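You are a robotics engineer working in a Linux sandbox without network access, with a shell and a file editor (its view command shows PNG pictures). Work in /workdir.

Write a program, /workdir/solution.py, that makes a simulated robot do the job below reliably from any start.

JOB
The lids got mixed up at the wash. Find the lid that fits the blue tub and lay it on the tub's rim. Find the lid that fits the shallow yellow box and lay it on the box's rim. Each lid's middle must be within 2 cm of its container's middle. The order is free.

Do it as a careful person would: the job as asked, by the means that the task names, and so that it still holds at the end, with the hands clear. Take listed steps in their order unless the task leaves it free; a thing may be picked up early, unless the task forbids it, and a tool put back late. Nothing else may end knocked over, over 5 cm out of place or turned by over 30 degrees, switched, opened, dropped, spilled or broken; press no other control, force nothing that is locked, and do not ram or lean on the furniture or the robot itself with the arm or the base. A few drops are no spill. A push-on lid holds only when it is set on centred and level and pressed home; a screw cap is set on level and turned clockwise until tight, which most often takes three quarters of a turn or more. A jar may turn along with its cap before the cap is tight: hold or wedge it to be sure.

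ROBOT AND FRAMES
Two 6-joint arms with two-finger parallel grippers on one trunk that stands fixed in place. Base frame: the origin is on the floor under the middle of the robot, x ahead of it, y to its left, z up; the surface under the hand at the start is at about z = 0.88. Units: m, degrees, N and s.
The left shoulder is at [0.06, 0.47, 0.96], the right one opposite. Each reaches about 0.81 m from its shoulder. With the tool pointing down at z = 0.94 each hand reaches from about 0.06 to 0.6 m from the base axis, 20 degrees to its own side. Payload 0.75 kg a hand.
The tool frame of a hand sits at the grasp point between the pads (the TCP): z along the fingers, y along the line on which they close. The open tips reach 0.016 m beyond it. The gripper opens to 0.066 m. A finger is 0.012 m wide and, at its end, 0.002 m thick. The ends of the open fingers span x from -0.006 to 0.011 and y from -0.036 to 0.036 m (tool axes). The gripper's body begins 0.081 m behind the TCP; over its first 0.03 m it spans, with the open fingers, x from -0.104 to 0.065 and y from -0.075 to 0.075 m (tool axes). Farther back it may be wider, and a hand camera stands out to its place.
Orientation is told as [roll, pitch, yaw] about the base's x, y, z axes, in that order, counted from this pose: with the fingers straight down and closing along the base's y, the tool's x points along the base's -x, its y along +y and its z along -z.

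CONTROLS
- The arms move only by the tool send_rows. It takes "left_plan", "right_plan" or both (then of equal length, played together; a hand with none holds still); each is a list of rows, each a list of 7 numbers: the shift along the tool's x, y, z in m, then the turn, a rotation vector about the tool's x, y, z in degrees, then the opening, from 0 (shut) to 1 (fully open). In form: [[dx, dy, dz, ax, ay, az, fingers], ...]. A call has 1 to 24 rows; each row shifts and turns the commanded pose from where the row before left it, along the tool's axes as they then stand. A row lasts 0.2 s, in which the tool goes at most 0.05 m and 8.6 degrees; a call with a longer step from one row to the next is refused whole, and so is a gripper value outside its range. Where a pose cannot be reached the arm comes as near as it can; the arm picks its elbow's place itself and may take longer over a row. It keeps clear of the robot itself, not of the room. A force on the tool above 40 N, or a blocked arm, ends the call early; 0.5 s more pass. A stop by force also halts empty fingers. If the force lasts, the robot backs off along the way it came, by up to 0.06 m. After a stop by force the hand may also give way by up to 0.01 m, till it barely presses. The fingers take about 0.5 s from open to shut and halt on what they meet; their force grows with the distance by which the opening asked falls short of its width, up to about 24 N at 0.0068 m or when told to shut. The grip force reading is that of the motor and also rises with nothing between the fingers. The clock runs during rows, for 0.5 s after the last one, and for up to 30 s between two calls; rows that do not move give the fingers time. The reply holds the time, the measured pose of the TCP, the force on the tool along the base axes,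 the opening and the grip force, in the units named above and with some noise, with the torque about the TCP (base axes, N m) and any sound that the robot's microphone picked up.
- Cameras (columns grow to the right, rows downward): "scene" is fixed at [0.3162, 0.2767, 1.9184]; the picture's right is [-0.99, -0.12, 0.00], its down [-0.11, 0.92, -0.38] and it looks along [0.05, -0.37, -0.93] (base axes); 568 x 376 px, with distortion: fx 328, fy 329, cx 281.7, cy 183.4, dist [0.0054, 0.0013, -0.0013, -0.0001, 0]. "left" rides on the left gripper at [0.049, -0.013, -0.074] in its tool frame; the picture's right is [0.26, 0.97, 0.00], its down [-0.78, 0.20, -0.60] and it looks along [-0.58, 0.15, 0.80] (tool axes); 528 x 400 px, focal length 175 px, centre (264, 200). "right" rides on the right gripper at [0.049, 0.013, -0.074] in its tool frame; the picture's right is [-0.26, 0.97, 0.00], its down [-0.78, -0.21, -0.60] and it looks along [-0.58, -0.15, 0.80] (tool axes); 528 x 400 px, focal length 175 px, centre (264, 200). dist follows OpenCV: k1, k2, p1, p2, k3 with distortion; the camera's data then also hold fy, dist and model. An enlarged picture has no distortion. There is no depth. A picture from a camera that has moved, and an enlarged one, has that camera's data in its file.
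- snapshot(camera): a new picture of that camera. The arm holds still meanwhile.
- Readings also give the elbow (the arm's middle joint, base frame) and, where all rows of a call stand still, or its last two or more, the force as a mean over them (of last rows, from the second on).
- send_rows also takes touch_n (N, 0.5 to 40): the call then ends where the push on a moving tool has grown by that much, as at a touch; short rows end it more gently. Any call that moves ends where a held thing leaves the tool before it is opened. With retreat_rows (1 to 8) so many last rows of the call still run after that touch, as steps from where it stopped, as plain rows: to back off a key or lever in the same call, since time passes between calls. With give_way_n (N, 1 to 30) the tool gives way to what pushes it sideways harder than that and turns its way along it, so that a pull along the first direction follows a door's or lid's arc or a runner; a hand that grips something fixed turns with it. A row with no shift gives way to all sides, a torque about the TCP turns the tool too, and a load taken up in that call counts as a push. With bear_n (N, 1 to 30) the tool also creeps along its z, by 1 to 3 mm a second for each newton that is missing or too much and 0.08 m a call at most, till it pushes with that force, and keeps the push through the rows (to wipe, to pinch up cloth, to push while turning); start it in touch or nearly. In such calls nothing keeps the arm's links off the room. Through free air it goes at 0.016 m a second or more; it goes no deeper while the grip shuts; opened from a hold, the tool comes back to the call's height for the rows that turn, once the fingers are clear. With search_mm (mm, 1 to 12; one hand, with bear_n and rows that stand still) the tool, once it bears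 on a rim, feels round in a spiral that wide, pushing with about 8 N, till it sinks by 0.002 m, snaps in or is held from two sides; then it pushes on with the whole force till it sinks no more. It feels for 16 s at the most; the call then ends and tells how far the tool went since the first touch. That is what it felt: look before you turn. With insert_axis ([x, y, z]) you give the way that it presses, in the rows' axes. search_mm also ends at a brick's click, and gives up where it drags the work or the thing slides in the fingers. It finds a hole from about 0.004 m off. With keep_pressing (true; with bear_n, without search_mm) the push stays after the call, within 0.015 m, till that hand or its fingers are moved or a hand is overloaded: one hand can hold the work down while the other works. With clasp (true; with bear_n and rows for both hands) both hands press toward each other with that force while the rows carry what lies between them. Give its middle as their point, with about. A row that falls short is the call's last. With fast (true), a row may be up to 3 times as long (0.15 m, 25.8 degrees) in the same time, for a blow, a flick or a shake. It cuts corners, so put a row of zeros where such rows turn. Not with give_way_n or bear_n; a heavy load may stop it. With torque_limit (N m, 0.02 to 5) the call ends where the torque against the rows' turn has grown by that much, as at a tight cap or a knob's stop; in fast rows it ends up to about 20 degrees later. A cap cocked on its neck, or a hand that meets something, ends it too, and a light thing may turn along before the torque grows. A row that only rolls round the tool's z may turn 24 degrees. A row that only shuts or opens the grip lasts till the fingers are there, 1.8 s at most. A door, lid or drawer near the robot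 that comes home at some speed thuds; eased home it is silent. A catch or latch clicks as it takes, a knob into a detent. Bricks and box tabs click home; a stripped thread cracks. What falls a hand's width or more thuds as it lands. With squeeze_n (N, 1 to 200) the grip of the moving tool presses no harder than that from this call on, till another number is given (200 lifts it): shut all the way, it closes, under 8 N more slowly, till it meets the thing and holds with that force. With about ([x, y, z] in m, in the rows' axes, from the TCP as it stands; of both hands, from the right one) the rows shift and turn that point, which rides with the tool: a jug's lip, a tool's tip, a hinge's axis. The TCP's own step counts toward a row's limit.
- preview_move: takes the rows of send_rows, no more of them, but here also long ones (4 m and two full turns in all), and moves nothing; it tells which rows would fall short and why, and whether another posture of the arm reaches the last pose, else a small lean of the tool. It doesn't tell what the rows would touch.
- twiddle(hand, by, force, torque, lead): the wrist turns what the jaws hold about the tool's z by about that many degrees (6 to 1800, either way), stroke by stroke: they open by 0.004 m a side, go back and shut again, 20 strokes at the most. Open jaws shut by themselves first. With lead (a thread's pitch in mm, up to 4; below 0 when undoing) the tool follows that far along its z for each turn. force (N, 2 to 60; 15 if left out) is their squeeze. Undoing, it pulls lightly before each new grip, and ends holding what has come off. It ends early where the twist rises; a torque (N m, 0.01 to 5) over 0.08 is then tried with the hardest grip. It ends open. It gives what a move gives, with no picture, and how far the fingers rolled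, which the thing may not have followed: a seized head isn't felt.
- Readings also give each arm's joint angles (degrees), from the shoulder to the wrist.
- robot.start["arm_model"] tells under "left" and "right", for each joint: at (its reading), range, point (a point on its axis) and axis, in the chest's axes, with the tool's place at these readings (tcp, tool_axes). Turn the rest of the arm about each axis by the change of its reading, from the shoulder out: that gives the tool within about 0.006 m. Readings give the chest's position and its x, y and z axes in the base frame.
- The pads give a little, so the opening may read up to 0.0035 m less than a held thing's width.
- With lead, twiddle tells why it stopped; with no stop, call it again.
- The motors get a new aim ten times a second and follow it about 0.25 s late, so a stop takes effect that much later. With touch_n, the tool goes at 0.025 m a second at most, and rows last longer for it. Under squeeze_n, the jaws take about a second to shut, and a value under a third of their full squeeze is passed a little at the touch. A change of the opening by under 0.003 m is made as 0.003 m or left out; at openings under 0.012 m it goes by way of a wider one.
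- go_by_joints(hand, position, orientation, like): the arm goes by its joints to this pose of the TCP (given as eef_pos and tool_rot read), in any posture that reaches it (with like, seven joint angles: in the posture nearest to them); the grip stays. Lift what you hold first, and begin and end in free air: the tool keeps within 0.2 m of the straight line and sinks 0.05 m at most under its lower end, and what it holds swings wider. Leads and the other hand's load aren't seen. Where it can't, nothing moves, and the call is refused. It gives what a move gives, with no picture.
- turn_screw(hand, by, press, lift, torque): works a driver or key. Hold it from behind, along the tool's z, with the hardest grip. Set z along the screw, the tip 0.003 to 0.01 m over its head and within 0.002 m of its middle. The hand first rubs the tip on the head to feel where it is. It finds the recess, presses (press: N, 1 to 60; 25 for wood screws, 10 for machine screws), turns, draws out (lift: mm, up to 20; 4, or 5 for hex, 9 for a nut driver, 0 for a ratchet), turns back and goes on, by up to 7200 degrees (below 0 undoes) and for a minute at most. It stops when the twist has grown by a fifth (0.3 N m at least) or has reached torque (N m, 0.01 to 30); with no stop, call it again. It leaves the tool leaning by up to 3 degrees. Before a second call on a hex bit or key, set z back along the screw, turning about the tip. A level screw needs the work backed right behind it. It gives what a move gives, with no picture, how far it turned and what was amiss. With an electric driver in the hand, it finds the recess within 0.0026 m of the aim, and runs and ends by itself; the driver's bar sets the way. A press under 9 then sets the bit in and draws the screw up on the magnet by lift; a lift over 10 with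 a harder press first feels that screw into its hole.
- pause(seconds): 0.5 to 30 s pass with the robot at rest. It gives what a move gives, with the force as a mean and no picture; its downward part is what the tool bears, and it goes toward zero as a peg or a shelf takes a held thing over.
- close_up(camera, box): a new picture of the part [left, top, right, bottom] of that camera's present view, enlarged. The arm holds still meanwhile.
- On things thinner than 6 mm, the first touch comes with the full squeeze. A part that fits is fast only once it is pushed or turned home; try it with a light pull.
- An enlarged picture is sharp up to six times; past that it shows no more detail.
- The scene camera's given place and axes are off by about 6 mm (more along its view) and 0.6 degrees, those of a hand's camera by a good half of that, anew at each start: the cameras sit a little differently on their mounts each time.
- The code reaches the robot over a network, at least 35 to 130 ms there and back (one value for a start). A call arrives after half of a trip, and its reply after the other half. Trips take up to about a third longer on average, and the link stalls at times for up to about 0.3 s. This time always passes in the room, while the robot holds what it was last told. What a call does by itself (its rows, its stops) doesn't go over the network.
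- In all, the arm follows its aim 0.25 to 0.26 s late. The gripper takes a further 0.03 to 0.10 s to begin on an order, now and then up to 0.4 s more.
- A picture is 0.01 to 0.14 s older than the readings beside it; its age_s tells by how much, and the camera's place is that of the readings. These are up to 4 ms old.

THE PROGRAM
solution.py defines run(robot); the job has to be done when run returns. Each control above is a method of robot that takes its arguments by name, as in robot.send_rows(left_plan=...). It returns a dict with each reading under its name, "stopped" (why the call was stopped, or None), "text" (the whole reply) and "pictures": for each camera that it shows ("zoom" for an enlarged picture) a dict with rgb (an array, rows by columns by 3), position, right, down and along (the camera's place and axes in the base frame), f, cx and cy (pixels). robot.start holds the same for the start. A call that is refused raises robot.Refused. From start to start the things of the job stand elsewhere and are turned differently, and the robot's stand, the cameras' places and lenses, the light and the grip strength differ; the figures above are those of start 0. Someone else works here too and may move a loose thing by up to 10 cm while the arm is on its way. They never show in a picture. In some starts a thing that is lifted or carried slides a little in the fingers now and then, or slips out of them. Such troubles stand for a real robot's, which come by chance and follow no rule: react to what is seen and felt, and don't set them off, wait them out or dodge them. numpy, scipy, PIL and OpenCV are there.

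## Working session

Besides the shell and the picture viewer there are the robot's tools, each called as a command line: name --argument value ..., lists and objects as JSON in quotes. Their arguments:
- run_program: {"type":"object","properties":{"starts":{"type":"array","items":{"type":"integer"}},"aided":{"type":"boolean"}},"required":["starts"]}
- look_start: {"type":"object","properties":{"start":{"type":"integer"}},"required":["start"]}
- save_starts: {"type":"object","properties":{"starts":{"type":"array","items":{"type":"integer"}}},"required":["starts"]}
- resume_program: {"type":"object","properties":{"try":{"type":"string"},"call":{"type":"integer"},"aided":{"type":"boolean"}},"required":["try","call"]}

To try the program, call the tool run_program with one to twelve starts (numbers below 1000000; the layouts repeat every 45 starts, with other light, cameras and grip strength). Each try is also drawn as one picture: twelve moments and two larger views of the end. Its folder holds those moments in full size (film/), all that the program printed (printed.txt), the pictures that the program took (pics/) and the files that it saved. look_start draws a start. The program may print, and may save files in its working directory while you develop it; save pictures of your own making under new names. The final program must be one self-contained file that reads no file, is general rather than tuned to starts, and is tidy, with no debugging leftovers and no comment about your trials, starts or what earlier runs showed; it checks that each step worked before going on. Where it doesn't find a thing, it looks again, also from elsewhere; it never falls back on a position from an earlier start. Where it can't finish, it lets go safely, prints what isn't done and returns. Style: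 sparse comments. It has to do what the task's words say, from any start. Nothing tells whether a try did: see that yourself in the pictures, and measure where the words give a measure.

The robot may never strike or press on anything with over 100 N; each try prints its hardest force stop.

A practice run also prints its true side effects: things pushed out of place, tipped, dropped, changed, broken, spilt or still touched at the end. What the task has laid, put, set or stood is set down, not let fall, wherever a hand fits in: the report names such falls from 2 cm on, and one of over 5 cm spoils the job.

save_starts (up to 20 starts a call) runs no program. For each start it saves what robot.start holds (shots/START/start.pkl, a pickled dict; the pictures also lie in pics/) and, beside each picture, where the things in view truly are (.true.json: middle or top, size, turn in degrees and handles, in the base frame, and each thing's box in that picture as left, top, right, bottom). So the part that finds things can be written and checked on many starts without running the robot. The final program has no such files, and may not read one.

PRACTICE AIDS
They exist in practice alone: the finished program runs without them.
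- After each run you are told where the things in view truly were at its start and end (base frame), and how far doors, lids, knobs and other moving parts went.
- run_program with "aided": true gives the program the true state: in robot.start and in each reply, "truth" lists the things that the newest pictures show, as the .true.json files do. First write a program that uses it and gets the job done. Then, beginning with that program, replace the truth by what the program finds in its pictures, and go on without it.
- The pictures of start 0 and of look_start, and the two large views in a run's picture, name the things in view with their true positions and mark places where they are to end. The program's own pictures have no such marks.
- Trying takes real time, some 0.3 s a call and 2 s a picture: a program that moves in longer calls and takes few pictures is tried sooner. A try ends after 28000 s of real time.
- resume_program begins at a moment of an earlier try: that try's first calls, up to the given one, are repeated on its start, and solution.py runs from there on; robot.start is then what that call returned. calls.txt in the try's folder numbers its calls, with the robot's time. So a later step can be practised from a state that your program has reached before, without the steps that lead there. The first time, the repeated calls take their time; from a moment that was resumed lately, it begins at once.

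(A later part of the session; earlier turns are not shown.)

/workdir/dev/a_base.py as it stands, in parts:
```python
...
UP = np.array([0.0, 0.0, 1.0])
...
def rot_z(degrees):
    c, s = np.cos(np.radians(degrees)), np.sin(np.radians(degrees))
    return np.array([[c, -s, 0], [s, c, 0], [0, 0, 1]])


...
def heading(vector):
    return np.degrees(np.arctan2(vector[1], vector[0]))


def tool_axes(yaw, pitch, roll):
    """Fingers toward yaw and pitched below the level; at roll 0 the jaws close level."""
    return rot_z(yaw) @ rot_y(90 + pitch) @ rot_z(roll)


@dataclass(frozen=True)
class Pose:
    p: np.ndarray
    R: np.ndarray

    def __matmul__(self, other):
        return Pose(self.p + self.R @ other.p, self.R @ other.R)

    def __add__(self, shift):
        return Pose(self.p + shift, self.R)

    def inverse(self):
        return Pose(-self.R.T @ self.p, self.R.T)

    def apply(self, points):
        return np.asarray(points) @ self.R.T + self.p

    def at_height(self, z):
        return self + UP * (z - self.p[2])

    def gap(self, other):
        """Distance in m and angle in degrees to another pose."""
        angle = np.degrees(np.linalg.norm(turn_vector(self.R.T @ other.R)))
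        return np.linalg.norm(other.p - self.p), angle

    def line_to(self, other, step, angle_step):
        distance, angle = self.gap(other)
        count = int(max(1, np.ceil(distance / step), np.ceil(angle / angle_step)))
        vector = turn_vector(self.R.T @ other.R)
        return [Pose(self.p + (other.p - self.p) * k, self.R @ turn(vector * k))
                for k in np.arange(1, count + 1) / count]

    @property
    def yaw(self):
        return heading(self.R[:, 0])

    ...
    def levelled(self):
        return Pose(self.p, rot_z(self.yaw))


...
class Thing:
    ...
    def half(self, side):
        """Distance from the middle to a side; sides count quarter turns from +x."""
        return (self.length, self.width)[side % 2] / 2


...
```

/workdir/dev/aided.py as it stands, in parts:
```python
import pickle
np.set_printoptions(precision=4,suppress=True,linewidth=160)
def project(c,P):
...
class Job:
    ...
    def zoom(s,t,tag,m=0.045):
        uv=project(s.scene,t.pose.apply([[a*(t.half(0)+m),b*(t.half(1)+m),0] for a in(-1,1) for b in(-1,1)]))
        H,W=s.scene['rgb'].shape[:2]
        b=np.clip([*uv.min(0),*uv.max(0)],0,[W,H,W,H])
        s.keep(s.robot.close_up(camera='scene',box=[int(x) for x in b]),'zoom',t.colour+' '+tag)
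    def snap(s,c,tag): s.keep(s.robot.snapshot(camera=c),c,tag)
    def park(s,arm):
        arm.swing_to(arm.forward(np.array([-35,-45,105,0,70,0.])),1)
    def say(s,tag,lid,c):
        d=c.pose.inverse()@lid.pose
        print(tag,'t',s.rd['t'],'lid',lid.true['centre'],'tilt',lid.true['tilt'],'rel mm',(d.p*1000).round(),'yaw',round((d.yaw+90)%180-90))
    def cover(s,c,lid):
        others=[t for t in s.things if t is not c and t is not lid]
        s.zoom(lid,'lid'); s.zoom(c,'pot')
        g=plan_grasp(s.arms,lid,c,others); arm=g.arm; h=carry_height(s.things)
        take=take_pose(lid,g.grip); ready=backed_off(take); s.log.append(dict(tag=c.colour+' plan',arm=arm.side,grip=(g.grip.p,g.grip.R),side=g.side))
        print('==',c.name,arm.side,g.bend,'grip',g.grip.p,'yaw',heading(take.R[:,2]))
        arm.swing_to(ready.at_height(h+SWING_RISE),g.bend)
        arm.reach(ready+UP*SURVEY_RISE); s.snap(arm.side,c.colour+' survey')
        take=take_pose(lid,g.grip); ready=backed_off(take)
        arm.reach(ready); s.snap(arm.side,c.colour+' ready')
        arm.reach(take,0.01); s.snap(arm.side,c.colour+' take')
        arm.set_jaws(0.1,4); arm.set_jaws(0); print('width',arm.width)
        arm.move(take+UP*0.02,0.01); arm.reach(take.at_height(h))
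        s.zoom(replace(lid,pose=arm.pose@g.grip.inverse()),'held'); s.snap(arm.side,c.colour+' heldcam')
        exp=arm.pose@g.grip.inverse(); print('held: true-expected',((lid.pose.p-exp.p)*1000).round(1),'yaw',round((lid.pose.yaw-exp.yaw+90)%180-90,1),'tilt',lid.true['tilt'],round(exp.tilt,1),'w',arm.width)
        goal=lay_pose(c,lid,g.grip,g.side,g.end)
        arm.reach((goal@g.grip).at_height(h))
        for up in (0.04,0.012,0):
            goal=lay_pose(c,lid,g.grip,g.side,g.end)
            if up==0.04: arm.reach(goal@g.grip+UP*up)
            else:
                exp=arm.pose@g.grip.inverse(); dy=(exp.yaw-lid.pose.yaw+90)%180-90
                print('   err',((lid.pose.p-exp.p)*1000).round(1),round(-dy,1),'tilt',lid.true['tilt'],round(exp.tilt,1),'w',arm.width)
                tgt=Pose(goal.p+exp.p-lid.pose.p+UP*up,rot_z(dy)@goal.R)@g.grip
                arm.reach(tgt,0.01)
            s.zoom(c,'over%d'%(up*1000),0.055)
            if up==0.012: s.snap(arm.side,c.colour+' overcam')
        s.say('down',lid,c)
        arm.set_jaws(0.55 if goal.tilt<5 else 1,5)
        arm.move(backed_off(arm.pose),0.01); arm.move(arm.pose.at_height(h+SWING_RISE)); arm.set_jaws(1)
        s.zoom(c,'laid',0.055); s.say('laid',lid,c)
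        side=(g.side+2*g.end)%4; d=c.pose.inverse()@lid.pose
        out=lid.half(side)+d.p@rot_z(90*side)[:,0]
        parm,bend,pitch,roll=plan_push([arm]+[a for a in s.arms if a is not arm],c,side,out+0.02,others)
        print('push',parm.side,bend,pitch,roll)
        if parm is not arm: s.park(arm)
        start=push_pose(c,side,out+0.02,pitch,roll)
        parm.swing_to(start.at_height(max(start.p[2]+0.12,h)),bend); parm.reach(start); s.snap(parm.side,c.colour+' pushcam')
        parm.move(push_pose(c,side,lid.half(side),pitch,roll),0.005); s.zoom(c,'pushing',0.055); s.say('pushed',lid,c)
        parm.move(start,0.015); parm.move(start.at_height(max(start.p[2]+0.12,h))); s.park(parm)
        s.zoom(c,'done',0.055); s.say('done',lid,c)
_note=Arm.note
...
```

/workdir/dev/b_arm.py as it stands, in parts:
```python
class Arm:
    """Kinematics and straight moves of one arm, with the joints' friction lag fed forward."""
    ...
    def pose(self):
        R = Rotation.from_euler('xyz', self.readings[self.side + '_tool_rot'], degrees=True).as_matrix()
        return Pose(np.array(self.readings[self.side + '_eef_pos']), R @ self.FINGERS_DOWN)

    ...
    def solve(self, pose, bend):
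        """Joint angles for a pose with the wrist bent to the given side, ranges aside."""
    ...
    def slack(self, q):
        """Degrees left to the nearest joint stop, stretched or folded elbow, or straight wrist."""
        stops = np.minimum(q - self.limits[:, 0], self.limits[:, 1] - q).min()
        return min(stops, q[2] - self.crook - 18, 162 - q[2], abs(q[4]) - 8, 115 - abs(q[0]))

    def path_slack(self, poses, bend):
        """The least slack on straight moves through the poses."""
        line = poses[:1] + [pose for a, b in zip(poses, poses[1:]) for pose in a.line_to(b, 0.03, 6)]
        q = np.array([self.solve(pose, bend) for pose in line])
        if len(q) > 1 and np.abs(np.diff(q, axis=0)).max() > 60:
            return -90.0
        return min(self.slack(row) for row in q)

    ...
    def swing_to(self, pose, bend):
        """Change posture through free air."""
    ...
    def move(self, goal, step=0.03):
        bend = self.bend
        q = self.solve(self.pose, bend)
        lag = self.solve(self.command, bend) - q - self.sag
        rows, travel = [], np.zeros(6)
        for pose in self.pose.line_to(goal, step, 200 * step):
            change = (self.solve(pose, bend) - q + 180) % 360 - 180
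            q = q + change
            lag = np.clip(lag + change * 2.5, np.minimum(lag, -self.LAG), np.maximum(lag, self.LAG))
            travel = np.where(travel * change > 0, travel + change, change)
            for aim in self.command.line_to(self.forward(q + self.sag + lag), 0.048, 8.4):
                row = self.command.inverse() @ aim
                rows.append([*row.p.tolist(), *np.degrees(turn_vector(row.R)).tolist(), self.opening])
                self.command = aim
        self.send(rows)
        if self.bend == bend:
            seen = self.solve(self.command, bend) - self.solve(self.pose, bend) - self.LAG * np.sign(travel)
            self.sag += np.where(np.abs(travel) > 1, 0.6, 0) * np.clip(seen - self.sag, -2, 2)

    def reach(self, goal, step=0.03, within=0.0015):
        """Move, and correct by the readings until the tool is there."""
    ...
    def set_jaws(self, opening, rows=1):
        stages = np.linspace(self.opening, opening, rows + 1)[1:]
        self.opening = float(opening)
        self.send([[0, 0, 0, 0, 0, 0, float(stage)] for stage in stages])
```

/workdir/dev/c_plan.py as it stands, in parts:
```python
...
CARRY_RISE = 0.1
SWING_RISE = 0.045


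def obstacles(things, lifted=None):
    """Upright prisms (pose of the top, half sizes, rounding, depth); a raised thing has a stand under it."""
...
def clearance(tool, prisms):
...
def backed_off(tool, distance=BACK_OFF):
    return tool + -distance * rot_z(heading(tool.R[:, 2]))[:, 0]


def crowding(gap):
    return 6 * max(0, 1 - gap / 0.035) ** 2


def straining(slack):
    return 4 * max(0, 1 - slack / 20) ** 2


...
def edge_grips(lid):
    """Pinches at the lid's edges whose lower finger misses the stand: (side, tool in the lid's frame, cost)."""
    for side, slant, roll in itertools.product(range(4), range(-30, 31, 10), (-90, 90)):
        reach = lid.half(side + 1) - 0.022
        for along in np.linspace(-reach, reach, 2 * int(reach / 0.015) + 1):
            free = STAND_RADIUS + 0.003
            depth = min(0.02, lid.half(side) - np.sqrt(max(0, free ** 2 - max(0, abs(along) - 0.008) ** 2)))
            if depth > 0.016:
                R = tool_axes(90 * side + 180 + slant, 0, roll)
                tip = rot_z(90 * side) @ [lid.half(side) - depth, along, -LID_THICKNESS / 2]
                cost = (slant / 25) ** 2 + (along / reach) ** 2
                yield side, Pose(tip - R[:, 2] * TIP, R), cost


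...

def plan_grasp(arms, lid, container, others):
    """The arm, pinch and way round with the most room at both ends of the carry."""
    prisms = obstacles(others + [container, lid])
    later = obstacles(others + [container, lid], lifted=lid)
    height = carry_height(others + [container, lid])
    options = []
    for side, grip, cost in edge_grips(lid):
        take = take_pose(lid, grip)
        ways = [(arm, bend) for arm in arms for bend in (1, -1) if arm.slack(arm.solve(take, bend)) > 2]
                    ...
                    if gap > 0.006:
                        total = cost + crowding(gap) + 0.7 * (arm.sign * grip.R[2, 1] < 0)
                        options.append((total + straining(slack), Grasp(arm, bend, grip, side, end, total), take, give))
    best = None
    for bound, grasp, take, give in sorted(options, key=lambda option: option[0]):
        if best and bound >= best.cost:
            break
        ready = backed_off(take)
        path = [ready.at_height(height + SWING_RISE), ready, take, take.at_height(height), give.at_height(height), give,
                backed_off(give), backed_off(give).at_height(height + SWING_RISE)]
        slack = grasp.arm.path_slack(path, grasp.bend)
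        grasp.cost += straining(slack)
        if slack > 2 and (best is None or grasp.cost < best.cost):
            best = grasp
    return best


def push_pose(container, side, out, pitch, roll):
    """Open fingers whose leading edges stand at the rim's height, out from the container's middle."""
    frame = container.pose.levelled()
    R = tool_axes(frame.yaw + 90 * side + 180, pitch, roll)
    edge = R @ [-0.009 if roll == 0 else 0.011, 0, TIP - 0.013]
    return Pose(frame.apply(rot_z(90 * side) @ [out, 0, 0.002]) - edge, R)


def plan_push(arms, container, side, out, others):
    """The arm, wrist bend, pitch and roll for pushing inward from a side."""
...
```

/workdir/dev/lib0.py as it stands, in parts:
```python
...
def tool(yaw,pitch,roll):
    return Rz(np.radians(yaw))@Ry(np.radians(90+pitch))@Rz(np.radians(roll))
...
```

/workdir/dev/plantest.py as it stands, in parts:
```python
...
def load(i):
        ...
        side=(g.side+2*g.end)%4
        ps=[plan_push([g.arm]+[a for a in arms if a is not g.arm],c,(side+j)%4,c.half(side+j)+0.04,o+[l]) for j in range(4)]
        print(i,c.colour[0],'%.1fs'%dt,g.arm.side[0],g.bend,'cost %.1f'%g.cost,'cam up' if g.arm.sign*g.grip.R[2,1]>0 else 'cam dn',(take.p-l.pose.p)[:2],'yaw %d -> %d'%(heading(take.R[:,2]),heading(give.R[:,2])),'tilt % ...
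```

```bash
cd /workdir; python3 - <<'EOF'
s=open('dev/c_plan.py').read()
s=s.replace("range(-30, 31, 10)","range(-40, 41, 10)")
s=s.replace('''def plan_grasp(''','''def carried(tool, height):
    """The tool raised and levelled."""
    return Pose(tool.p, tool_axes(heading(tool.R[:, 2]), 0, np.copysign(90, tool.R[2, 1]))).at_height(height)


def plan_grasp(''')
s=s.replace('''ready, take, take.at_height(height), give.at_height(height), give,
                backed_off(give), backed_off(give).at_height(height + SWING_RISE)]''','''ready, take, carried(take, height),
                carried(give, height), give, backed_off(give), carried(backed_off(give), height + SWING_RISE)]''')
s=s.replace("path = [ready.at_height(height + SWING_RISE), ready,","path = [carried(ready, height + SWING_RISE), ready,")
open('dev/c_plan.py','w').write(s)
s=open('dev/b_arm.py').read()
s=s.replace("abs(q[4]) - 8,","abs(q[4]) - 14,").replace("162 - q[2]","168 - q[2]")
open('dev/b_arm.py','w').write(s)
EOF
cat > dev/cover.py <<'EOF'
__name__='x'
exec(open('/workdir/dev/plantest.py').read())
rng=np.random.default_rng(0)
r,th=load(0); rd=dict(r.start); arms=[Arm(r,s,rd) for s in('left','right')]
base=[t.pose for t in th]; bad=0;N=int(sys.argv[1]);cs=[]
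for n in range(N):
    sh=np.array([rng.choice([0,0,0.05]),rng.choice([-0.1,-0.05,0,0.05]),0])
    for t,p in zip(th,base): t.pose=p+sh
    while True:
        p=np.array([rng.uniform(0.34,0.5),th[1].pose.p[1]-rng.uniform(0.14,0.26),0.936])
        if np.hypot(*(p-th[2].pose.p)[:2])>0.19: break
    th[0].pose=Pose(p,rot_z(rng.uniform(-90,90)))
    g=plan_grasp(arms,th[1],th[0],th[2:])
    if g is None: bad+=1; print('NONE',sh[:2],p[:2],round(th[0].pose.yaw))
    else:
        cs.append(g.cost); side=(g.side+2*g.end)%4
        if plan_push(arms,th[0],side,th[0].half(side)+0.04,th[1:]) is None: print('nopush',sh[:2],p[:2],round(th[0].pose.yaw),side)
print(bad,N,np.percentile(cs,[10,50,90,99]))
EOF
python3 dev/plantest.py | cut -c1-90 | grep -v ' y '; python3 dev/cover.py 200
```

```text
0 b 0.3s l 1 cost 2.4 cam dn [-0.068  0.   ] yaw 0 -> 20 tilt 9 gap 0.038 0.016 [('l', 60,
1 b 0.3s l -1 cost 4.5 cam up [-0.05   0.047] yaw -90 -> -3 tilt 11 gap 0.038 0.017 [('l',
2 b 0.3s l -1 cost 4.4 cam up [-0.055  0.046] yaw -70 -> 5 tilt 12 gap 0.032 0.018 [('l', 
3 b 0.3s l -1 cost 3.2 cam dn [-0.067 -0.018] yaw 10 -> -63 tilt 10 gap 0.034 0.020 [('l',
4 b 0.3s l -1 cost 3.1 cam dn [-0.067 -0.015] yaw 0 -> -70 tilt 9 gap 0.038 0.016 [None, (
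5 b 0.3s l -1 cost 4.7 cam up [-0.047  0.047] yaw -100 -> -10 tilt 11 gap 0.035 0.016 [('r
6 b 0.2s l -1 cost 2.3 cam up [-0.067  0.005] yaw -20 -> 7 tilt 10 gap 0.029 0.019 [('r', 
7 b 0.2s l 1 cost 2.3 cam dn [-0.067 -0.018] yaw 10 -> -40 tilt 10 gap 0.034 0.020 [('l', 
8 b 0.2s l -1 cost 3.7 cam up [-0.053  0.047] yaw -80 -> 0 tilt 11 gap 0.034 0.016 [('l', 
9 b 0.2s l -1 cost 1.6 cam up [-0.067 -0.003] yaw 10 -> 3 tilt 10 gap 0.035 0.020 [('l', 6
10 b 0.4s l -1 cost 5.6 cam up [0.045 0.046] yaw -70 -> -20 tilt 12 gap 0.026 0.018 [('l',
11 b 0.3s r -1 cost 3.0 cam up [-0.066 -0.02 ] yaw 20 -> 71 tilt 10 gap 0.029 0.019 [('r',
12 b 0.3s l 1 cost 2.4 cam dn [-0.067 -0.012] yaw -9 -> 18 tilt 10 gap 0.034 0.020 [('l', 
13 b 0.3s l -1 cost 2.3 cam up [-0.067 -0.018] yaw 10 -> -46 tilt 10 gap 0.034 0.020 [None
14 b 0.3s l -1 cost 2.8 cam up [-0.066 -0.033] yaw 10 -> -71 tilt 10 gap 0.034 0.020 [None
15 b 0.3s l 1 cost 2.4 cam dn [-0.067 -0.012] yaw -9 -> 8 tilt 10 gap 0.034 0.020 [('r', 6
16 b 0.3s l -1 cost 1.7 cam up [-0.067 -0.012] yaw -9 -> -15 tilt 10 gap 0.034 0.020 [('l'
17 b 0.3s l -1 cost 1.4 cam up [-0.067  0.003] yaw -9 -> 5 tilt 10 gap 0.035 0.020 [('l', 
18 b 0.3s l -1 cost 2.0 cam up [-0.068  0.   ] yaw 0 -> -63 tilt 9 gap 0.038 0.016 [None, 
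19 b 0.3s r -1 cost 4.6 cam up [-0.05  -0.047] yaw 90 -> 17 tilt 11 gap 0.038 0.017 [('r',
nopush [0.05 0.  ] [0.383 0.125] -87 2
nopush [ 0.05 -0.05] [0.486 0.075] 58 1
nopush [ 0.  -0.1] [ 0.444 -0.003] 36 1
nopush [ 0.   -0.05] [0.459 0.059] -20 2
nopush [0.05 0.05] [0.36  0.171] -77 2
nopush [0.   0.05] [0.441 0.12 ] -61 2
nopush [ 0.05 -0.1 ] [ 0.474 -0.016] -31 2
nopush [ 0.   -0.05] [0.407 0.015] -70 2
nopush [0. 0.] [0.355 0.083] -77 2
nopush [0.05 0.05] [0.41  0.109] -67 2
nopush [ 0.   -0.05] [ 0.499 -0.031] -63 2
nopush [0. 0.] [0.451 0.114] -34 2
nopush [0. 0.] [0.484 0.089] -47 2
nopush [ 0.05 -0.05] [0.499 0.048] 60 1
nopush [0.   0.05] [0.437 0.157] -69 2
nopush [0.05 0.  ] [0.47  0.104] -76 2
nopush [0. 0.] [0.435 0.089] -35 2
nopush [ 0.05 -0.05] [0.464 0.02 ] -57 2
nopush [0.   0.05] [0.382 0.162] -54 2
nopush [ 0.   -0.05] [0.422 0.057] 50 1
nopush [0.05 0.  ] [0.483 0.11 ] -63 2
nopush [ 0.  -0.1] [0.397 0.003] -39 2
nopush [0.05 0.  ] [0.467 0.059] -66 2
nopush [ 0.  -0.1] [0.37  0.001] 42 1
nopush [ 0.  -0.1] [ 0.399 -0.016] -46 2
nopush [0.05 0.05] [0.345 0.172] -85 2
nopush [0.05 0.05] [0.422 0.162] -49 2
nopush [ 0.05 -0.1 ] [ 0.462 -0.073] -66 2
nopush [ 0.   -0.05] [0.47  0.069] 74 1
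nopush [ 0.   -0.05] [0.458 0.009] -53 2
0 200 [1.273 2.462 5.244 6.349]
```

```bash
cd /workdir; python3 - <<'EOF'
s=open('dev/c_plan.py').read()
i=s.index("def push_pose(")
s=s[:i]+'''@dataclass
class Push:
    arm: Arm
    bend: int
    start: Pose
    finish: Pose
    cost: float


def plan_push(arms, start, finish, things):
    """Shut fingers, pointing steeply down, whose leading edge goes from one point to another."""
    prisms = obstacles(things)
    way = (finish - start) / np.linalg.norm(finish - start)
    outline = np.array([[-0.009, 0, 0.003], [0.011, 0, 0.003], [0.001, -0.005, 0.003], [0.001, 0.005, 0.003]])
    options = []
    for pitch, slant, roll in itertools.product((60, 72, 85), (0, -40, 40, -90, 90, 180), (0, 90, -90, 180)):
        if slant == 180 and pitch < 72:
            continue
        R = tool_axes(heading(way) + slant, pitch, roll)
        edge = max(outline @ R.T, key=lambda point: point @ way)
        ends = [Pose(start - edge, R), Pose(finish - edge, R)]
        gap = min(clearance(pose, prisms) for pose in ends)
        for arm, bend in itertools.product(arms, (1, -1)):
            slack = min(arm.slack(arm.solve(pose, bend)) for pose in [ends[0] + UP * PUSH_RISE] + ends)
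            if slack > 2 and gap > 0.006:
                cost = (straining(slack) + crowding(gap) + ((pitch - 68) / 15) ** 2 + abs(slant) / 60
                        + 0.3 * (roll % 180 != 0) + 0.5 * arms.index(arm))
                options.append(Push(arm, bend, *ends, cost))
    for push in sorted(options, key=lambda option: option.cost):
        if push.arm.path_slack([push.start + UP * PUSH_RISE, push.start, push.finish], push.bend) > 2:
            return push
    return None


'''
s=s.replace("SWING_RISE = 0.045\n","SWING_RISE = 0.045\nPUSH_RISE = 0.13\n")
open('dev/c_plan.py','w').write(s)
s=open('dev/b_arm.py').read()
s=s.replace('''        rows, travel = [], np.zeros(6)
        for pose in self.pose.line_to(goal, step, 200 * step):
''','''        line = self.pose.line_to(goal, step, 200 * step)
        swiftest = np.abs(np.diff([q] + [self.solve(pose, bend) for pose in line], axis=0)).max()
        if swiftest > 12:
            step *= max(0.25, 12 / swiftest)
            line = self.pose.line_to(goal, step, 200 * step)
        rows, travel = [], np.zeros(6)
        for pose in line:
''')
open('dev/b_arm.py','w').write(s)
s=open('dev/aided.py').read()
s=s.replace("arm.swing_to(ready.at_height(h+SWING_RISE),g.bend)","arm.swing_to(carried(ready,h+SWING_RISE),g.bend)")
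s=s.replace("arm.set_jaws(0.1,4)","arm.set_jaws(0.25,4)").replace("arm.reach(take.at_height(h))","arm.reach(carried(take,h))").replace("arm.reach((goal@g.grip).at_height(h))","arm.reach(carried(goal@g.grip,h)); s.zoom(c,'high',0.08)")
s=s.replace("arm.move(arm.pose.at_height(h+SWING_RISE))","arm.move(carried(arm.pose,h+SWING_RISE))")
a=s.index("        parm,bend,pitch"); b=s.index("        s.zoom(c,'done'")
s=s[:a]+'''        o=c.pose.R@rot_z(90*side)[:,0]; mid=c.pose.p+UP*0.002
        P=plan_push([arm]+[a for a in s.arms if a is not arm],mid+o*(out+0.025),mid+o*lid.half(side),others+[c]); parm=P.arm
        print('push',parm.side,P.bend,round(P.cost,1))
        if parm is not arm: s.park(arm)
        parm.swing_to(P.start+UP*PUSH_RISE,P.bend); parm.set_jaws(0); parm.reach(P.start); s.snap(parm.side,c.colour+' pushcam')
        for k in range(3):
            d=(lid.pose.p-c.pose.p)@o
            if k and d<0.002: break
            parm.move(P.finish if k==0 else parm.pose+-o*(d+0.001),0.005); s.zoom(c,'pushing',0.055); s.say('pushed',lid,c)
        parm.move(P.start,0.015); parm.move(P.start+UP*PUSH_RISE); s.park(parm); parm.set_jaws(1)
'''+s[b:]
s=s.replace("import pickle\n","import pickle,builtins\n_f=open('log.txt','w')\ndef print(*a): builtins.print(*a,file=_f,flush=True)\n")
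open('dev/aided.py','w').write(s)
s=open('dev/cover.py').read()
s=s.replace("if plan_push(arms,th[0],side,th[0].half(side)+0.04,th[1:]) is None:","o=th[0].pose.R@rot_z(90*side)[:,0]; m=th[0].pose.p\n        if plan_push(arms,m+o*(th[0].half(side)+0.045),m+o*th[0].half(side),th) is None:")
open('dev/cover.py','w').write(s)
s=open('dev/plantest.py').read()
s=s.replace("ps=[plan_push([g.arm]+[a for a in arms if a is not g.arm],c,(side+j)%4,c.half(side+j)+0.04,o+[l]) for j in range(4)]","ps=[plan_push([g.arm]+[a for a in arms if a is not g.arm],c.pose.p+c.pose.R@rot_z(90*(side+j))[:,0]*(c.half(side+j)+0.04),c.pose.p+c.pose.R@rot_z(90*(side+j))[:,0]*c.half(side+j),th) for j in range(4)]").replace("[p and (p[0].side[0],)+p[2:] for p in ps]","[p and (p.arm.side[0],round(float(p.cost),1)) for p in ps]")
open('dev/plantest.py','w').write(s)
EOF
python3 dev/plantest.py | cut -c1-4,85-170 | head -14;  python3 dev/cover.py 100; cat dev/a_base.py dev/b_arm.py dev/c_plan.py dev/aided.py > solution.py
```

```text
0 b ', 0.1), ('r', 4.9), ('l', 8.7), None]
0 y 'r', 0.1), ('r', 1.9), None, None]
1 b [('l', 0.1), ('r', 0.6), None, ('l', 7.0)]
1 y 'r', 0.1), ('r', 1.9), None, None]
2 b ('l', 0.1), ('r', 1.1), None, None]
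2 y 'r', 0.1), ('r', 1.9), None, None]
3 b [('l', 1.7), ('r', 0.6), ('r', 2.1), ('l', 5.8)]
3 y 'r', 0.1), ('r', 1.9), None, None]
4 b 'l', 2.3), ('r', 0.6), ('r', 0.9), None]
4 y 'r', 0.1), ('r', 1.9), None, None]
5 b 6 [('r', 0.6), ('r', 2.0), None, None]
5 y 'r', 0.1), ('r', 1.9), None, None]
6 b ('r', 0.6), ('r', 4.9), None, ('l', 2.9)]
6 y 'r', 0.3), ('r', 4.0), None, None]
nopush [ 0.   -0.05] [0.407 0.015] -70 2
0 100 [1.273 3.093 5.259 6.792]
```

run_program --starts '[2,3,4,10,11,12,14,19]' --aided true

```text
start 2: the program ran to its end; ended at 122 s after 118 calls; force stops 0; side effects: none; picture: runs/009_start2/film.png
truly, at the start (base frame, m): blue tub lid middle [0.42, 0.27, 1.009], turned -180.0 degrees; blue tub middle [0.421, 0.087, 0.908], turned 75.0 degrees; yellow food box lid middle [0.48, -0.4, 1.009], turned 90.0 degrees; yellow food box middle [0.56, -0.17, 1.006], turned 180.0 degrees; sugar pot middle [0.42, 0.27, 0.942], turned 90.0 degrees; measuring cup middle [0.48, -0.4, 0.943], turned 90.0 degrees; mixing bowl middle [0.56, -0.17, 0.935], turned 90.0 degrees; calculator equals key middle [0.62, 0.137, 0.899], slid to -0.0 (shut 0.0, open 0.002); calculator divide key middle [0.625, 0.16, 0.899], slid to -0.0 (shut 0.0, open 0.002); mug middle [0.617, 0.266, 0.936], turned -85.0 degrees; calculator zero key middle [0.63, 0.184, 0.899], slid to -0.0 (shut 0.0, open 0.002); calculator plus key middle [0.643, 0.132, 0.899], slid to -0.0 (shut 0.0, open 0.002); calculator clear key middle [0.635, 0.207, 0.899], slid to -0.0 (shut 0.0, open 0.002)
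truly, at the end (base frame, m): blue tub lid middle [0.424, 0.09, 0.936], turned -104.0 degrees; blue tub middle [0.421, 0.087, 0.908], turned 75.0 degrees; yellow food box lid middle [0.561, -0.171, 1.022], turned 179.0 degrees; yellow food box middle [0.56, -0.17, 1.006], turned 180.0 degrees; sugar pot lid middle [0.464, -0.6, 0.915], turned 90.0 degrees; measuring cup middle [0.48, -0.4, 0.943], turned 90.0 degrees
truly, parts that move: calculator equals key slides from 0 (shut) to 2 (open) mm: -0 at the start, -0 to -0 on the way, -0 at the end; calculator divide key slides from 0 (shut) to 2 (open) mm: -0 at the start, -0 to -0 on the way, -0 at the end; calculator zero key slides from 0 (shut) to 2 (open) mm: -0 at the start, -0 to -0 on the way, -0 at the end; calculator plus key slides from 0 (shut) to 2 (open) mm: -0 at the start, -0 to -0 on the way, -0 at the end; calculator clear key slides from 0 (shut) to 2 (open) mm: -0 at the start, -0 to -0 on the way, -0 at the end; calculator one key slides from 0 (shut) to 2 (open) mm: -0 at the start, -0 to -0 on the way, -0 at the end; calculator two key slides from 0 (shut) to 2 (open) mm: -0 at the start, -0 to -0 on the way, -0 at the end; calculator three key slides from 0 (shut) to 2 (open) mm: -0 at the start, -0 to -0 on the way, -0 at the end

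start 3: the program ran to its end; ended at 117 s after 121 calls; force stops 0; side effects: none; picture: runs/009_start3/film.png
truly, at the start (base frame, m): blue tub lid middle [0.42, 0.22, 1.009], turned -180.0 degrees; blue tub middle [0.375, -0.017, 0.908], turned -74.0 degrees; yellow food box lid middle [0.48, -0.45, 1.009], turned 90.0 degrees; yellow food box middle [0.56, -0.22, 1.006], turned 180.0 degrees; sugar pot middle [0.42, 0.22, 0.942], turned 90.0 degrees; mixing bowl middle [0.56, -0.22, 0.935], turned 90.0 degrees; measuring cup middle [0.48, -0.45, 0.943], turned 90.0 degrees; mug middle [0.617, 0.216, 0.936], turned -85.0 degrees; top counter drawer middle [0.543, 0.449, 0.744], slid to 0.0 (shut 0.0, open 0.46)
truly, at the end (base frame, m): blue tub lid middle [0.375, -0.021, 0.936], turned 107.0 degrees; blue tub middle [0.376, -0.019, 0.908], turned -73.0 degrees; yellow food box lid middle [0.529, -0.26, 1.024], turned 169.0 degrees; yellow food box middle [0.531, -0.246, 1.006], turned 171.0 degrees; sugar pot lid middle [0.42, -0.69, 0.915], turned 90.0 degrees; measuring cup middle [0.48, -0.45, 0.943], turned 90.0 degrees
truly, parts that move: top counter drawer slides from 0 (shut) to 460 (open) mm: 0 at the start, 0 to 0 on the way, 0 at the end; calculator clear key slides from 0 (shut) to 2 (open) mm: -0 at the start, -0 to -0 on the way, -0 at the end; calculator zero key slides from 0 (shut) to 2 (open) mm: -0 at the start, -0 to -0 on the way, -0 at the end; calculator divide key slides from 0 (shut) to 2 (open) mm: -0 at the start, -0 to -0 on the way, -0 at the end; calculator equals key slides from 0 (shut) to 2 (open) mm: -0 at the start, -0 to -0 on the way, -0 at the end; calculator one key slides from 0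 (shut) to 2 (open) mm: -0 at the start, -0 to -0 on the way, -0 at the end; calculator two key slides from 0 (shut) to 2 (open) mm: -0 at the start, -0 to -0 on the way, -0 at the end; calculator three key slides from 0 (shut) to 2 (open) mm: -0 at the start, -0 to -0 on the way, -0 at the end

start 4: the program ran to its end; ended at 123 s after 117 calls; force stops 0; side effects: none; picture: runs/009_start4/film.png
truly, at the start (base frame, m): blue tub lid middle [0.42, 0.17, 1.009], turned -180.0 degrees; blue tub middle [0.351, -0.001, 0.908], turned 110.0 degrees; yellow food box lid middle [0.48, -0.5, 1.009], turned 90.0 degrees; yellow food box middle [0.56, -0.27, 1.006], turned 180.0 degrees; mixing bowl middle [0.56, -0.27, 0.935], turned 90.0 degrees; sugar pot middle [0.42, 0.17, 0.942], turned 90.0 degrees; measuring cup middle [0.48, -0.5, 0.943], turned 90.0 degrees; mug middle [0.617, 0.166, 0.936], turned -85.0 degrees; top counter drawer middle [0.543, 0.399, 0.744], slid to 0.0 (shut 0.0, open 0.46)
truly, at the end (base frame, m): blue tub lid middle [0.35, -0.004, 0.936], turned 109.0 degrees; blue tub middle [0.351, -0.001, 0.908], turned 110.0 degrees; yellow food box lid middle [0.559, -0.268, 1.022], turned -179.0 degrees; yellow food box middle [0.56, -0.27, 1.006], turned 180.0 degrees; measuring cup middle [0.48, -0.5, 0.943], turned 90.0 degrees; sugar pot lid middle [0.42, -0.741, 0.915], turned 90.0 degrees
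truly, parts that move: top counter drawer slides from 0 (shut) to 460 (open) mm: 0 at the start, 0 to 0 on the way, 0 at the end; calculator zero key slides from 0 (shut) to 2 (open) mm: -0 at the start, -0 to -0 on the way, -0 at the end; calculator divide key slides from 0 (shut) to 2 (open) mm: -0 at the start, -0 to -0 on the way, -0 at the end; calculator equals key slides from 0 (shut) to 2 (open) mm: -0 at the start, -0 to -0 on the way, -0 at the end; calculator two key slides from 0 (shut) to 2 (open) mm: -0 at the start, -0 to -0 on the way, -0 at the end; calculator three key slides from 0 (shut) to 2 (open) mm: -0 at the start, -0 to -0 on the way, -0 at the end; calculator one key slides from 0 (shut) to 2 (open) mm: -0 at the start, -0 to -0 on the way, -0 at the end; calculator plus key slides from 0 (shut) to 2 (open) mm: -0 at the start, -0 to -0 on the way, -0 at the end

start 10: the program crashed; ended at 110 s after 102 calls; force stops 0; side effects: yellow box lid is still touched; picture: runs/009_start10/film.png
truly, at the start (base frame, m): blue tub lid middle [0.42, 0.32, 1.009], turned -180.0 degrees; blue tub middle [0.374, 0.083, 0.908], turned -131.0 degrees; yellow food box lid middle [0.48, -0.35, 1.009], turned 90.0 degrees; yellow food box middle [0.56, -0.12, 1.006], turned 180.0 degrees; sugar pot middle [0.42, 0.32, 0.942], turned 90.0 degrees; mixing bowl middle [0.56, -0.12, 0.935], turned 90.0 degrees; measuring cup middle [0.48, -0.35, 0.943], turned 90.0 degrees; calculator equals key middle [0.62, 0.187, 0.899], slid to -0.0 (shut 0.0, open 0.002); calculator divide key middle [0.625, 0.21, 0.899], slid to -0.0 (shut 0.0, open 0.002)
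truly, at the end (base frame, m): blue tub lid middle [0.375, 0.085, 0.936], turned -130.0 degrees; blue tub middle [0.374, 0.083, 0.908], turned -131.0 degrees; yellow food box lid middle [0.54, -0.124, 1.037], turned 1.0 degrees; yellow food box middle [0.56, -0.12, 1.006], turned 180.0 degrees; mixing bowl middle [0.56, -0.12, 0.935], turned 90.0 degrees; measuring cup middle [0.48, -0.35, 0.943], turned 90.0 degrees; ballpoint pen middle [0.721, -0.039, 0.885], turned 148.0 degrees; calculator equals key middle [0.62, 0.187, 0.899], slid to -0.0 (shut 0.0, open 0.002); calculator plus key middle [0.643, 0.182, 0.899], slid to -0.0 (shut 0.0, open 0.002); calculator minus key middle [0.666, 0.177, 0.899], slid to -0.0 (shut 0.0, open 0.002); calculator divide key middle [0.625, 0.21, 0.899], slid to -0.0 (shut 0.0, open 0.002); calculator times key middle [0.689, 0.172, 0.899], slid to -0.0 (shut 0.0, open 0.002); calculator three key middle [0.648, 0.206, 0.899], slid to -0.0 (shut 0.0, open 0.002); calculator six key middle [0.671, 0.201, 0.899], slid to -0.0 (shut 0.0, open 0.002); calculator zero key middle [0.63, 0.234, 0.899], slid to -0.0 (shut 0.0, open 0.002); calculator nine key middle [0.694, 0.196, 0.899], slid to -0.0 (shut 0.0, open 0.002)
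truly, parts that move: calculator equals key slides from 0 (shut) to 2 (open) mm: -0 at the start, -0 to -0 on the way, -0 at the end; calculator divide key slides from 0 (shut) to 2 (open) mm: -0 at the start, -0 to -0 on the way, -0 at the end; calculator clear key slides from 0 (shut) to 2 (open) mm: -0 at the start, -0 to -0 on the way, -0 at the end; calculator zero key slides from 0 (shut) to 2 (open) mm: -0 at the start, -0 to -0 on the way, -0 at the end; calculator one key slides from 0 (shut) to 2 (open) mm: -0 at the start, -0 to -0 on the way, -0 at the end; calculator two key slides from 0 (shut) to 2 (open) mm: -0 at the start, -0 to -0 on the way, -0 at the end; calculator four key slides from 0 (shut) to 2 (open) mm: -0 at the start, -0 to -0 on the way, -0 at the end; calculator three key slides from 0 (shut) to 2 (open) mm: -0 at the start, -0 to -0 on the way, -0 at the end
Traceback (most recent call last):
  File "solution.py", line 531, in run
    j.cover(*j.things[:2]); j.cover(*j.things[2:])
                            ~~~~~~~^^^^^^^^^^^^^^^
  File "solution.py", line 501, in cover
    arm.reach(tgt,0.01)
    ~~~~~~~~~^^^^^^^^^^
  File "solution.py", line 243, in reach
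    self.move(goal, step)
    ~~~~~~~~~^^^^^^^^^^^^
  File "solution.py", line 235, in move
    self.send(rows)
    ~~~~~~~~~^^^^^^
  File "solution.py", line 214, in send
    self.note(self.robot.send_rows(**{self.side + '_plan': rows[first:first + 24]}))
    ~~~~~~~~~^^^^^^^^^^^^^^^^^^^^^^^^^^^^^^^^^^^^^^^^^^^^^^^^^^^^^^^^^^^^^^^^^^^^^^^
  File "solution.py", line 524, in note
    _note(self,reply)
    ~~~~~^^^^^^^^^^^^
  File "solution.py", line 199, in note
    raise Trouble(f"the {self.side} arm stopped: {reply['stopped'] or 'out of reach'}")
<run_path>.Trouble: the right arm stopped: out of reach

start 11: the program ran to its end; ended at 132 s after 122 calls; force stops 0; side effects: none; picture: runs/009_start11/film.png
truly, at the start (base frame, m): blue tub lid middle [0.42, 0.17, 1.009], turned -180.0 degrees; blue tub middle [0.401, -0.003, 0.908], turned -129.0 degrees; yellow food box lid middle [0.48, -0.5, 1.009], turned 90.0 degrees; yellow food box middle [0.56, -0.27, 1.006], turned 180.0 degrees; measuring cup middle [0.48, -0.5, 0.943], turned 90.0 degrees; mixing bowl middle [0.56, -0.27, 0.935], turned 90.0 degrees; sugar pot middle [0.42, 0.17, 0.942], turned 90.0 degrees; sugar pot lid middle [0.42, -0.63, 0.915], turned 90.0 degrees; mug middle [0.617, 0.166, 0.936], turned -85.0 degrees; top counter drawer middle [0.543, 0.399, 0.744], slid to 0.0 (shut 0.0, open 0.46)
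truly, at the end (base frame, m): blue tub lid middle [0.404, -0.003, 0.936], turned -130.0 degrees; blue tub middle [0.401, -0.002, 0.908], turned -129.0 degrees; yellow food box lid middle [0.559, -0.271, 1.022], turned 180.0 degrees; yellow food box middle [0.56, -0.27, 1.006], turned 180.0 degrees; sugar pot lid middle [0.42, -0.63, 0.915], turned 90.0 degrees; measuring cup middle [0.48, -0.5, 0.943], turned 90.0 degrees
truly, parts that move: top counter drawer slides from 0 (shut) to 460 (open) mm: 0 at the start, 0 to 0 on the way, 0 at the end; calculator zero key slides from 0 (shut) to 2 (open) mm: -0 at the start, -0 to -0 on the way, -0 at the end; calculator divide key slides from 0 (shut) to 2 (open) mm: -0 at the start, -0 to -0 on the way, -0 at the end; calculator clear key slides from 0 (shut) to 2 (open) mm: -0 at the start, -0 to -0 on the way, -0 at the end; calculator equals key slides from 0 (shut) to 2 (open) mm: -0 at the start, -0 to -0 on the way, -0 at the end; calculator two key slides from 0 (shut) to 2 (open) mm: -0 at the start, -0 to -0 on the way, -0 at the end; calculator three key slides from 0 (shut) to 2 (open) mm: -0 at the start, -0 to -0 on the way, -0 at the end; calculator one key slides from 0 (shut) to 2 (open) mm: -0 at the start, -0 to -0 on the way, -0 at the end

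start 12: the program ran to its end; ended at 129 s after 124 calls; force stops 0; side effects: none; picture: runs/009_start12/film.png
truly, at the start (base frame, m): blue tub lid middle [0.42, 0.27, 1.009], turned -180.0 degrees; blue tub middle [0.419, 0.087, 0.908], turned -151.0 degrees; yellow food box lid middle [0.48, -0.4, 1.009], turned 90.0 degrees; yellow food box middle [0.56, -0.17, 1.006], turned 180.0 degrees; sugar pot middle [0.42, 0.27, 0.942], turned 90.0 degrees; mixing bowl middle [0.56, -0.17, 0.935], turned 90.0 degrees; measuring cup middle [0.48, -0.4, 0.943], turned 90.0 degrees; calculator equals key middle [0.62, 0.137, 0.899], slid to -0.0 (shut 0.0, open 0.002); calculator divide key middle [0.625, 0.16, 0.899], slid to -0.0 (shut 0.0, open 0.002); calculator zero key middle [0.63, 0.184, 0.899], slid to -0.0 (shut 0.0, open 0.002); mug middle [0.617, 0.266, 0.936], turned -85.0 degrees; calculator plus key middle [0.643, 0.132, 0.899], slid to -0.0 (shut 0.0, open 0.002); calculator clear key middle [0.635, 0.207, 0.899], slid to -0.0 (shut 0.0, open 0.002); calculator three key middle [0.648, 0.156, 0.899], slid to -0.0 (shut 0.0, open 0.002)
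truly, at the end (base frame, m): blue tub lid middle [0.422, 0.086, 0.936], turned -152.0 degrees; blue tub middle [0.422, 0.088, 0.908], turned -151.0 degrees; yellow food box lid middle [0.56, -0.172, 1.022], turned 180.0 degrees; yellow food box middle [0.56, -0.171, 1.006], turned -180.0 degrees; sugar pot lid middle [0.42, -0.571, 0.915], turned 90.0 degrees; measuring cup middle [0.48, -0.4, 0.943], turned 90.0 degrees
truly, parts that move: calculator equals key slides from 0 (shut) to 2 (open) mm: -0 at the start, -0 to -0 on the way, -0 at the end; calculator divide key slides from 0 (shut) to 2 (open) mm: -0 at the start, -0 to -0 on the way, -0 at the end; calculator zero key slides from 0 (shut) to 2 (open) mm: -0 at the start, -0 to -0 on the way, -0 at the end; calculator plus key slides from 0 (shut) to 2 (open) mm: -0 at the start, -0 to -0 on the way, -0 at the end; calculator clear key slides from 0 (shut) to 2 (open) mm: -0 at the start, -0 to -0 on the way, -0 at the end; calculator three key slides from 0 (shut) to 2 (open) mm: -0 at the start, -0 to -0 on the way, -0 at the end; calculator one key slides from 0 (shut) to 2 (open) mm: -0 at the start, -0 to -0 on the way, -0 at the end; calculator two key slides from 0 (shut) to 2 (open) mm: -0 at the start, -0 to -0 on the way, -0 at the end

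start 14: the program crashed; ended at 94 s after 94 calls; force stops 0; side effects: yellow box lid is still touched; yellow box lid does not stay where it was left; picture: runs/009_start14/film.png
truly, at the start (base frame, m): blue tub lid middle [0.42, 0.22, 1.009], turned -180.0 degrees; blue tub middle [0.348, 0.069, 0.908], turned -82.0 degrees; yellow food box lid middle [0.48, -0.45, 1.009], turned 90.0 degrees; yellow food box middle [0.56, -0.22, 1.006], turned 180.0 degrees; sugar pot middle [0.42, 0.22, 0.942], turned 90.0 degrees; mixing bowl middle [0.56, -0.22, 0.935], turned 90.0 degrees; measuring cup middle [0.48, -0.45, 0.943], turned 90.0 degrees; calculator equals key middle [0.62, 0.087, 0.899], slid to -0.0 (shut 0.0, open 0.002); calculator divide key middle [0.625, 0.11, 0.899], slid to -0.0 (shut 0.0, open 0.002); mug middle [0.617, 0.216, 0.936], turned -85.0 degrees; calculator zero key middle [0.63, 0.134, 0.899], slid to -0.0 (shut 0.0, open 0.002); calculator plus key middle [0.643, 0.082, 0.899], slid to -0.0 (shut 0.0, open 0.002); calculator clear key middle [0.635, 0.157, 0.899], slid to -0.0 (shut 0.0, open 0.002); calculator three key middle [0.648, 0.106, 0.899], slid to -0.0 (shut 0.0, open 0.002); calculator two key middle [0.653, 0.129, 0.899], slid to -0.0 (shut 0.0, open 0.002)
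truly, at the end (base frame, m): blue tub lid middle [0.346, 0.067, 0.936], turned 97.0 degrees; blue tub middle [0.348, 0.069, 0.908], turned -82.0 degrees; yellow food box lid middle [0.537, -0.224, 1.048], turned 178.0 degrees; yellow food box middle [0.56, -0.22, 1.006], turned 180.0 degrees; mixing bowl middle [0.56, -0.22, 0.935], turned 90.0 degrees; measuring cup middle [0.48, -0.45, 0.943], turned 90.0 degrees; ballpoint pen middle [0.721, -0.139, 0.885], turned 148.0 degrees; sugar pot lid middle [0.42, -0.599, 0.915], turned 90.0 degrees; order book cover middle [0.745, -0.465, 0.889], turned to -0.0 degrees (shut 0.0, open 170.0); order book middle [0.745, -0.465, 0.884], turned 95.0 degrees; steel basin middle [0.6, -0.67, 0.91], turned 90.0 degrees; calculator equals key middle [0.62, 0.087, 0.899], slid to -0.0 (shut 0.0, open 0.002); calculator plus key middle [0.643, 0.082, 0.899], slid to -0.0 (shut 0.0, open 0.002); calculator minus key middle [0.666, 0.077, 0.899], slid to -0.0 (shut 0.0, open 0.002)
truly, parts that move: calculator equals key slides from 0 (shut) to 2 (open) mm: -0 at the start, -0 to -0 on the way, -0 at the end; calculator divide key slides from 0 (shut) to 2 (open) mm: -0 at the start, -0 to -0 on the way, -0 at the end; calculator zero key slides from 0 (shut) to 2 (open) mm: -0 at the start, -0 to -0 on the way, -0 at the end; calculator plus key slides from 0 (shut) to 2 (open) mm: -0 at the start, -0 to -0 on the way, -0 at the end; calculator clear key slides from 0 (shut) to 2 (open) mm: -0 at the start, -0 to -0 on the way, -0 at the end; calculator three key slides from 0 (shut) to 2 (open) mm: -0 at the start, -0 to -0 on the way, -0 at the end; calculator two key slides from 0 (shut) to 2 (open) mm: -0 at the start,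 -0 to -0 on the way, -0 at the end; calculator one key slides from 0 (shut) to 2 (open) mm: -0 at the start, -0 to -0 on the way, -0 at the end
Traceback (most recent call last):
  File "solution.py", line 531, in run
    j.cover(*j.things[:2]); j.cover(*j.things[2:])
                            ~~~~~~~^^^^^^^^^^^^^^^
  File "solution.py", line 501, in cover
    arm.reach(tgt,0.01)
    ~~~~~~~~~^^^^^^^^^^
  File "solution.py", line 243, in reach
    self.move(goal, step)
    ~~~~~~~~~^^^^^^^^^^^^
  File "solution.py", line 235, in move
    self.send(rows)
    ~~~~~~~~~^^^^^^
  File "solution.py", line 214, in send
    self.note(self.robot.send_rows(**{self.side + '_plan': rows[first:first + 24]}))
    ~~~~~~~~~^^^^^^^^^^^^^^^^^^^^^^^^^^^^^^^^^^^^^^^^^^^^^^^^^^^^^^^^^^^^^^^^^^^^^^^
  File "solution.py", line 524, in note
    _note(self,reply)
    ~~~~~^^^^^^^^^^^^
  File "solution.py", line 199, in note
    raise Trouble(f"the {self.side} arm stopped: {reply['stopped'] or 'out of reach'}")
<run_path>.Trouble: the right arm stopped: out of reach

start 19: the program ran to its end; ended at 124 s after 120 calls; force stops 0; side effects: none; picture: runs/009_start19/film.png
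truly, at the start (base frame, m): blue tub lid middle [0.42, 0.17, 1.009], turned -180.0 degrees; blue tub middle [0.496, -0.014, 0.908], turned 108.0 degrees; yellow food box lid middle [0.48, -0.5, 1.009], turned 90.0 degrees; yellow food box middle [0.56, -0.27, 1.006], turned 180.0 degrees; measuring cup middle [0.48, -0.5, 0.943], turned 90.0 degrees; mixing bowl middle [0.56, -0.27, 0.935], turned 90.0 degrees; sugar pot middle [0.42, 0.17, 0.942], turned 90.0 degrees; mug middle [0.617, 0.166, 0.936], turned -85.0 degrees; top counter drawer middle [0.543, 0.399, 0.744], slid to 0.0 (shut 0.0, open 0.46)
truly, at the end (base frame, m): blue tub lid middle [0.498, -0.016, 0.936], turned 108.0 degrees; blue tub middle [0.496, -0.014, 0.908], turned 108.0 degrees; yellow food box lid middle [0.542, -0.304, 1.024], turned 165.0 degrees; yellow food box middle [0.546, -0.291, 1.006], turned 166.0 degrees; sugar pot lid middle [0.42, -0.671, 0.915], turned 90.0 degrees; measuring cup middle [0.48, -0.5, 0.943], turned 90.0 degrees
truly, parts that move: top counter drawer slides from 0 (shut) to 460 (open) mm: 0 at the start, 0 to 0 on the way, 0 at the end; calculator equals key slides from 0 (shut) to 2 (open) mm: -0 at the start, -0 to -0 on the way, -0 at the end; calculator divide key slides from 0 (shut) to 2 (open) mm: -0 at the start, -0 to -0 on the way, -0 at the end; calculator zero key slides from 0 (shut) to 2 (open) mm: -0 at the start, -0 to -0 on the way, -0 at the end; calculator clear key slides from 0 (shut) to 2 (open) mm: -0 at the start, -0 to -0 on the way, -0 at the end; calculator plus key slides from 0 (shut) to 2 (open) mm: -0 at the start, -0 to -0 on the way, -0 at the end; calculator three key slides from 0 (shut) to 2 (open) mm: -0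 at the start, -0 to -0 on the way, -0 at the end; calculator two key slides from 0 (shut) to 2 (open) mm: -0 at the start, -0 to -0 on the way, -0 at the end
```

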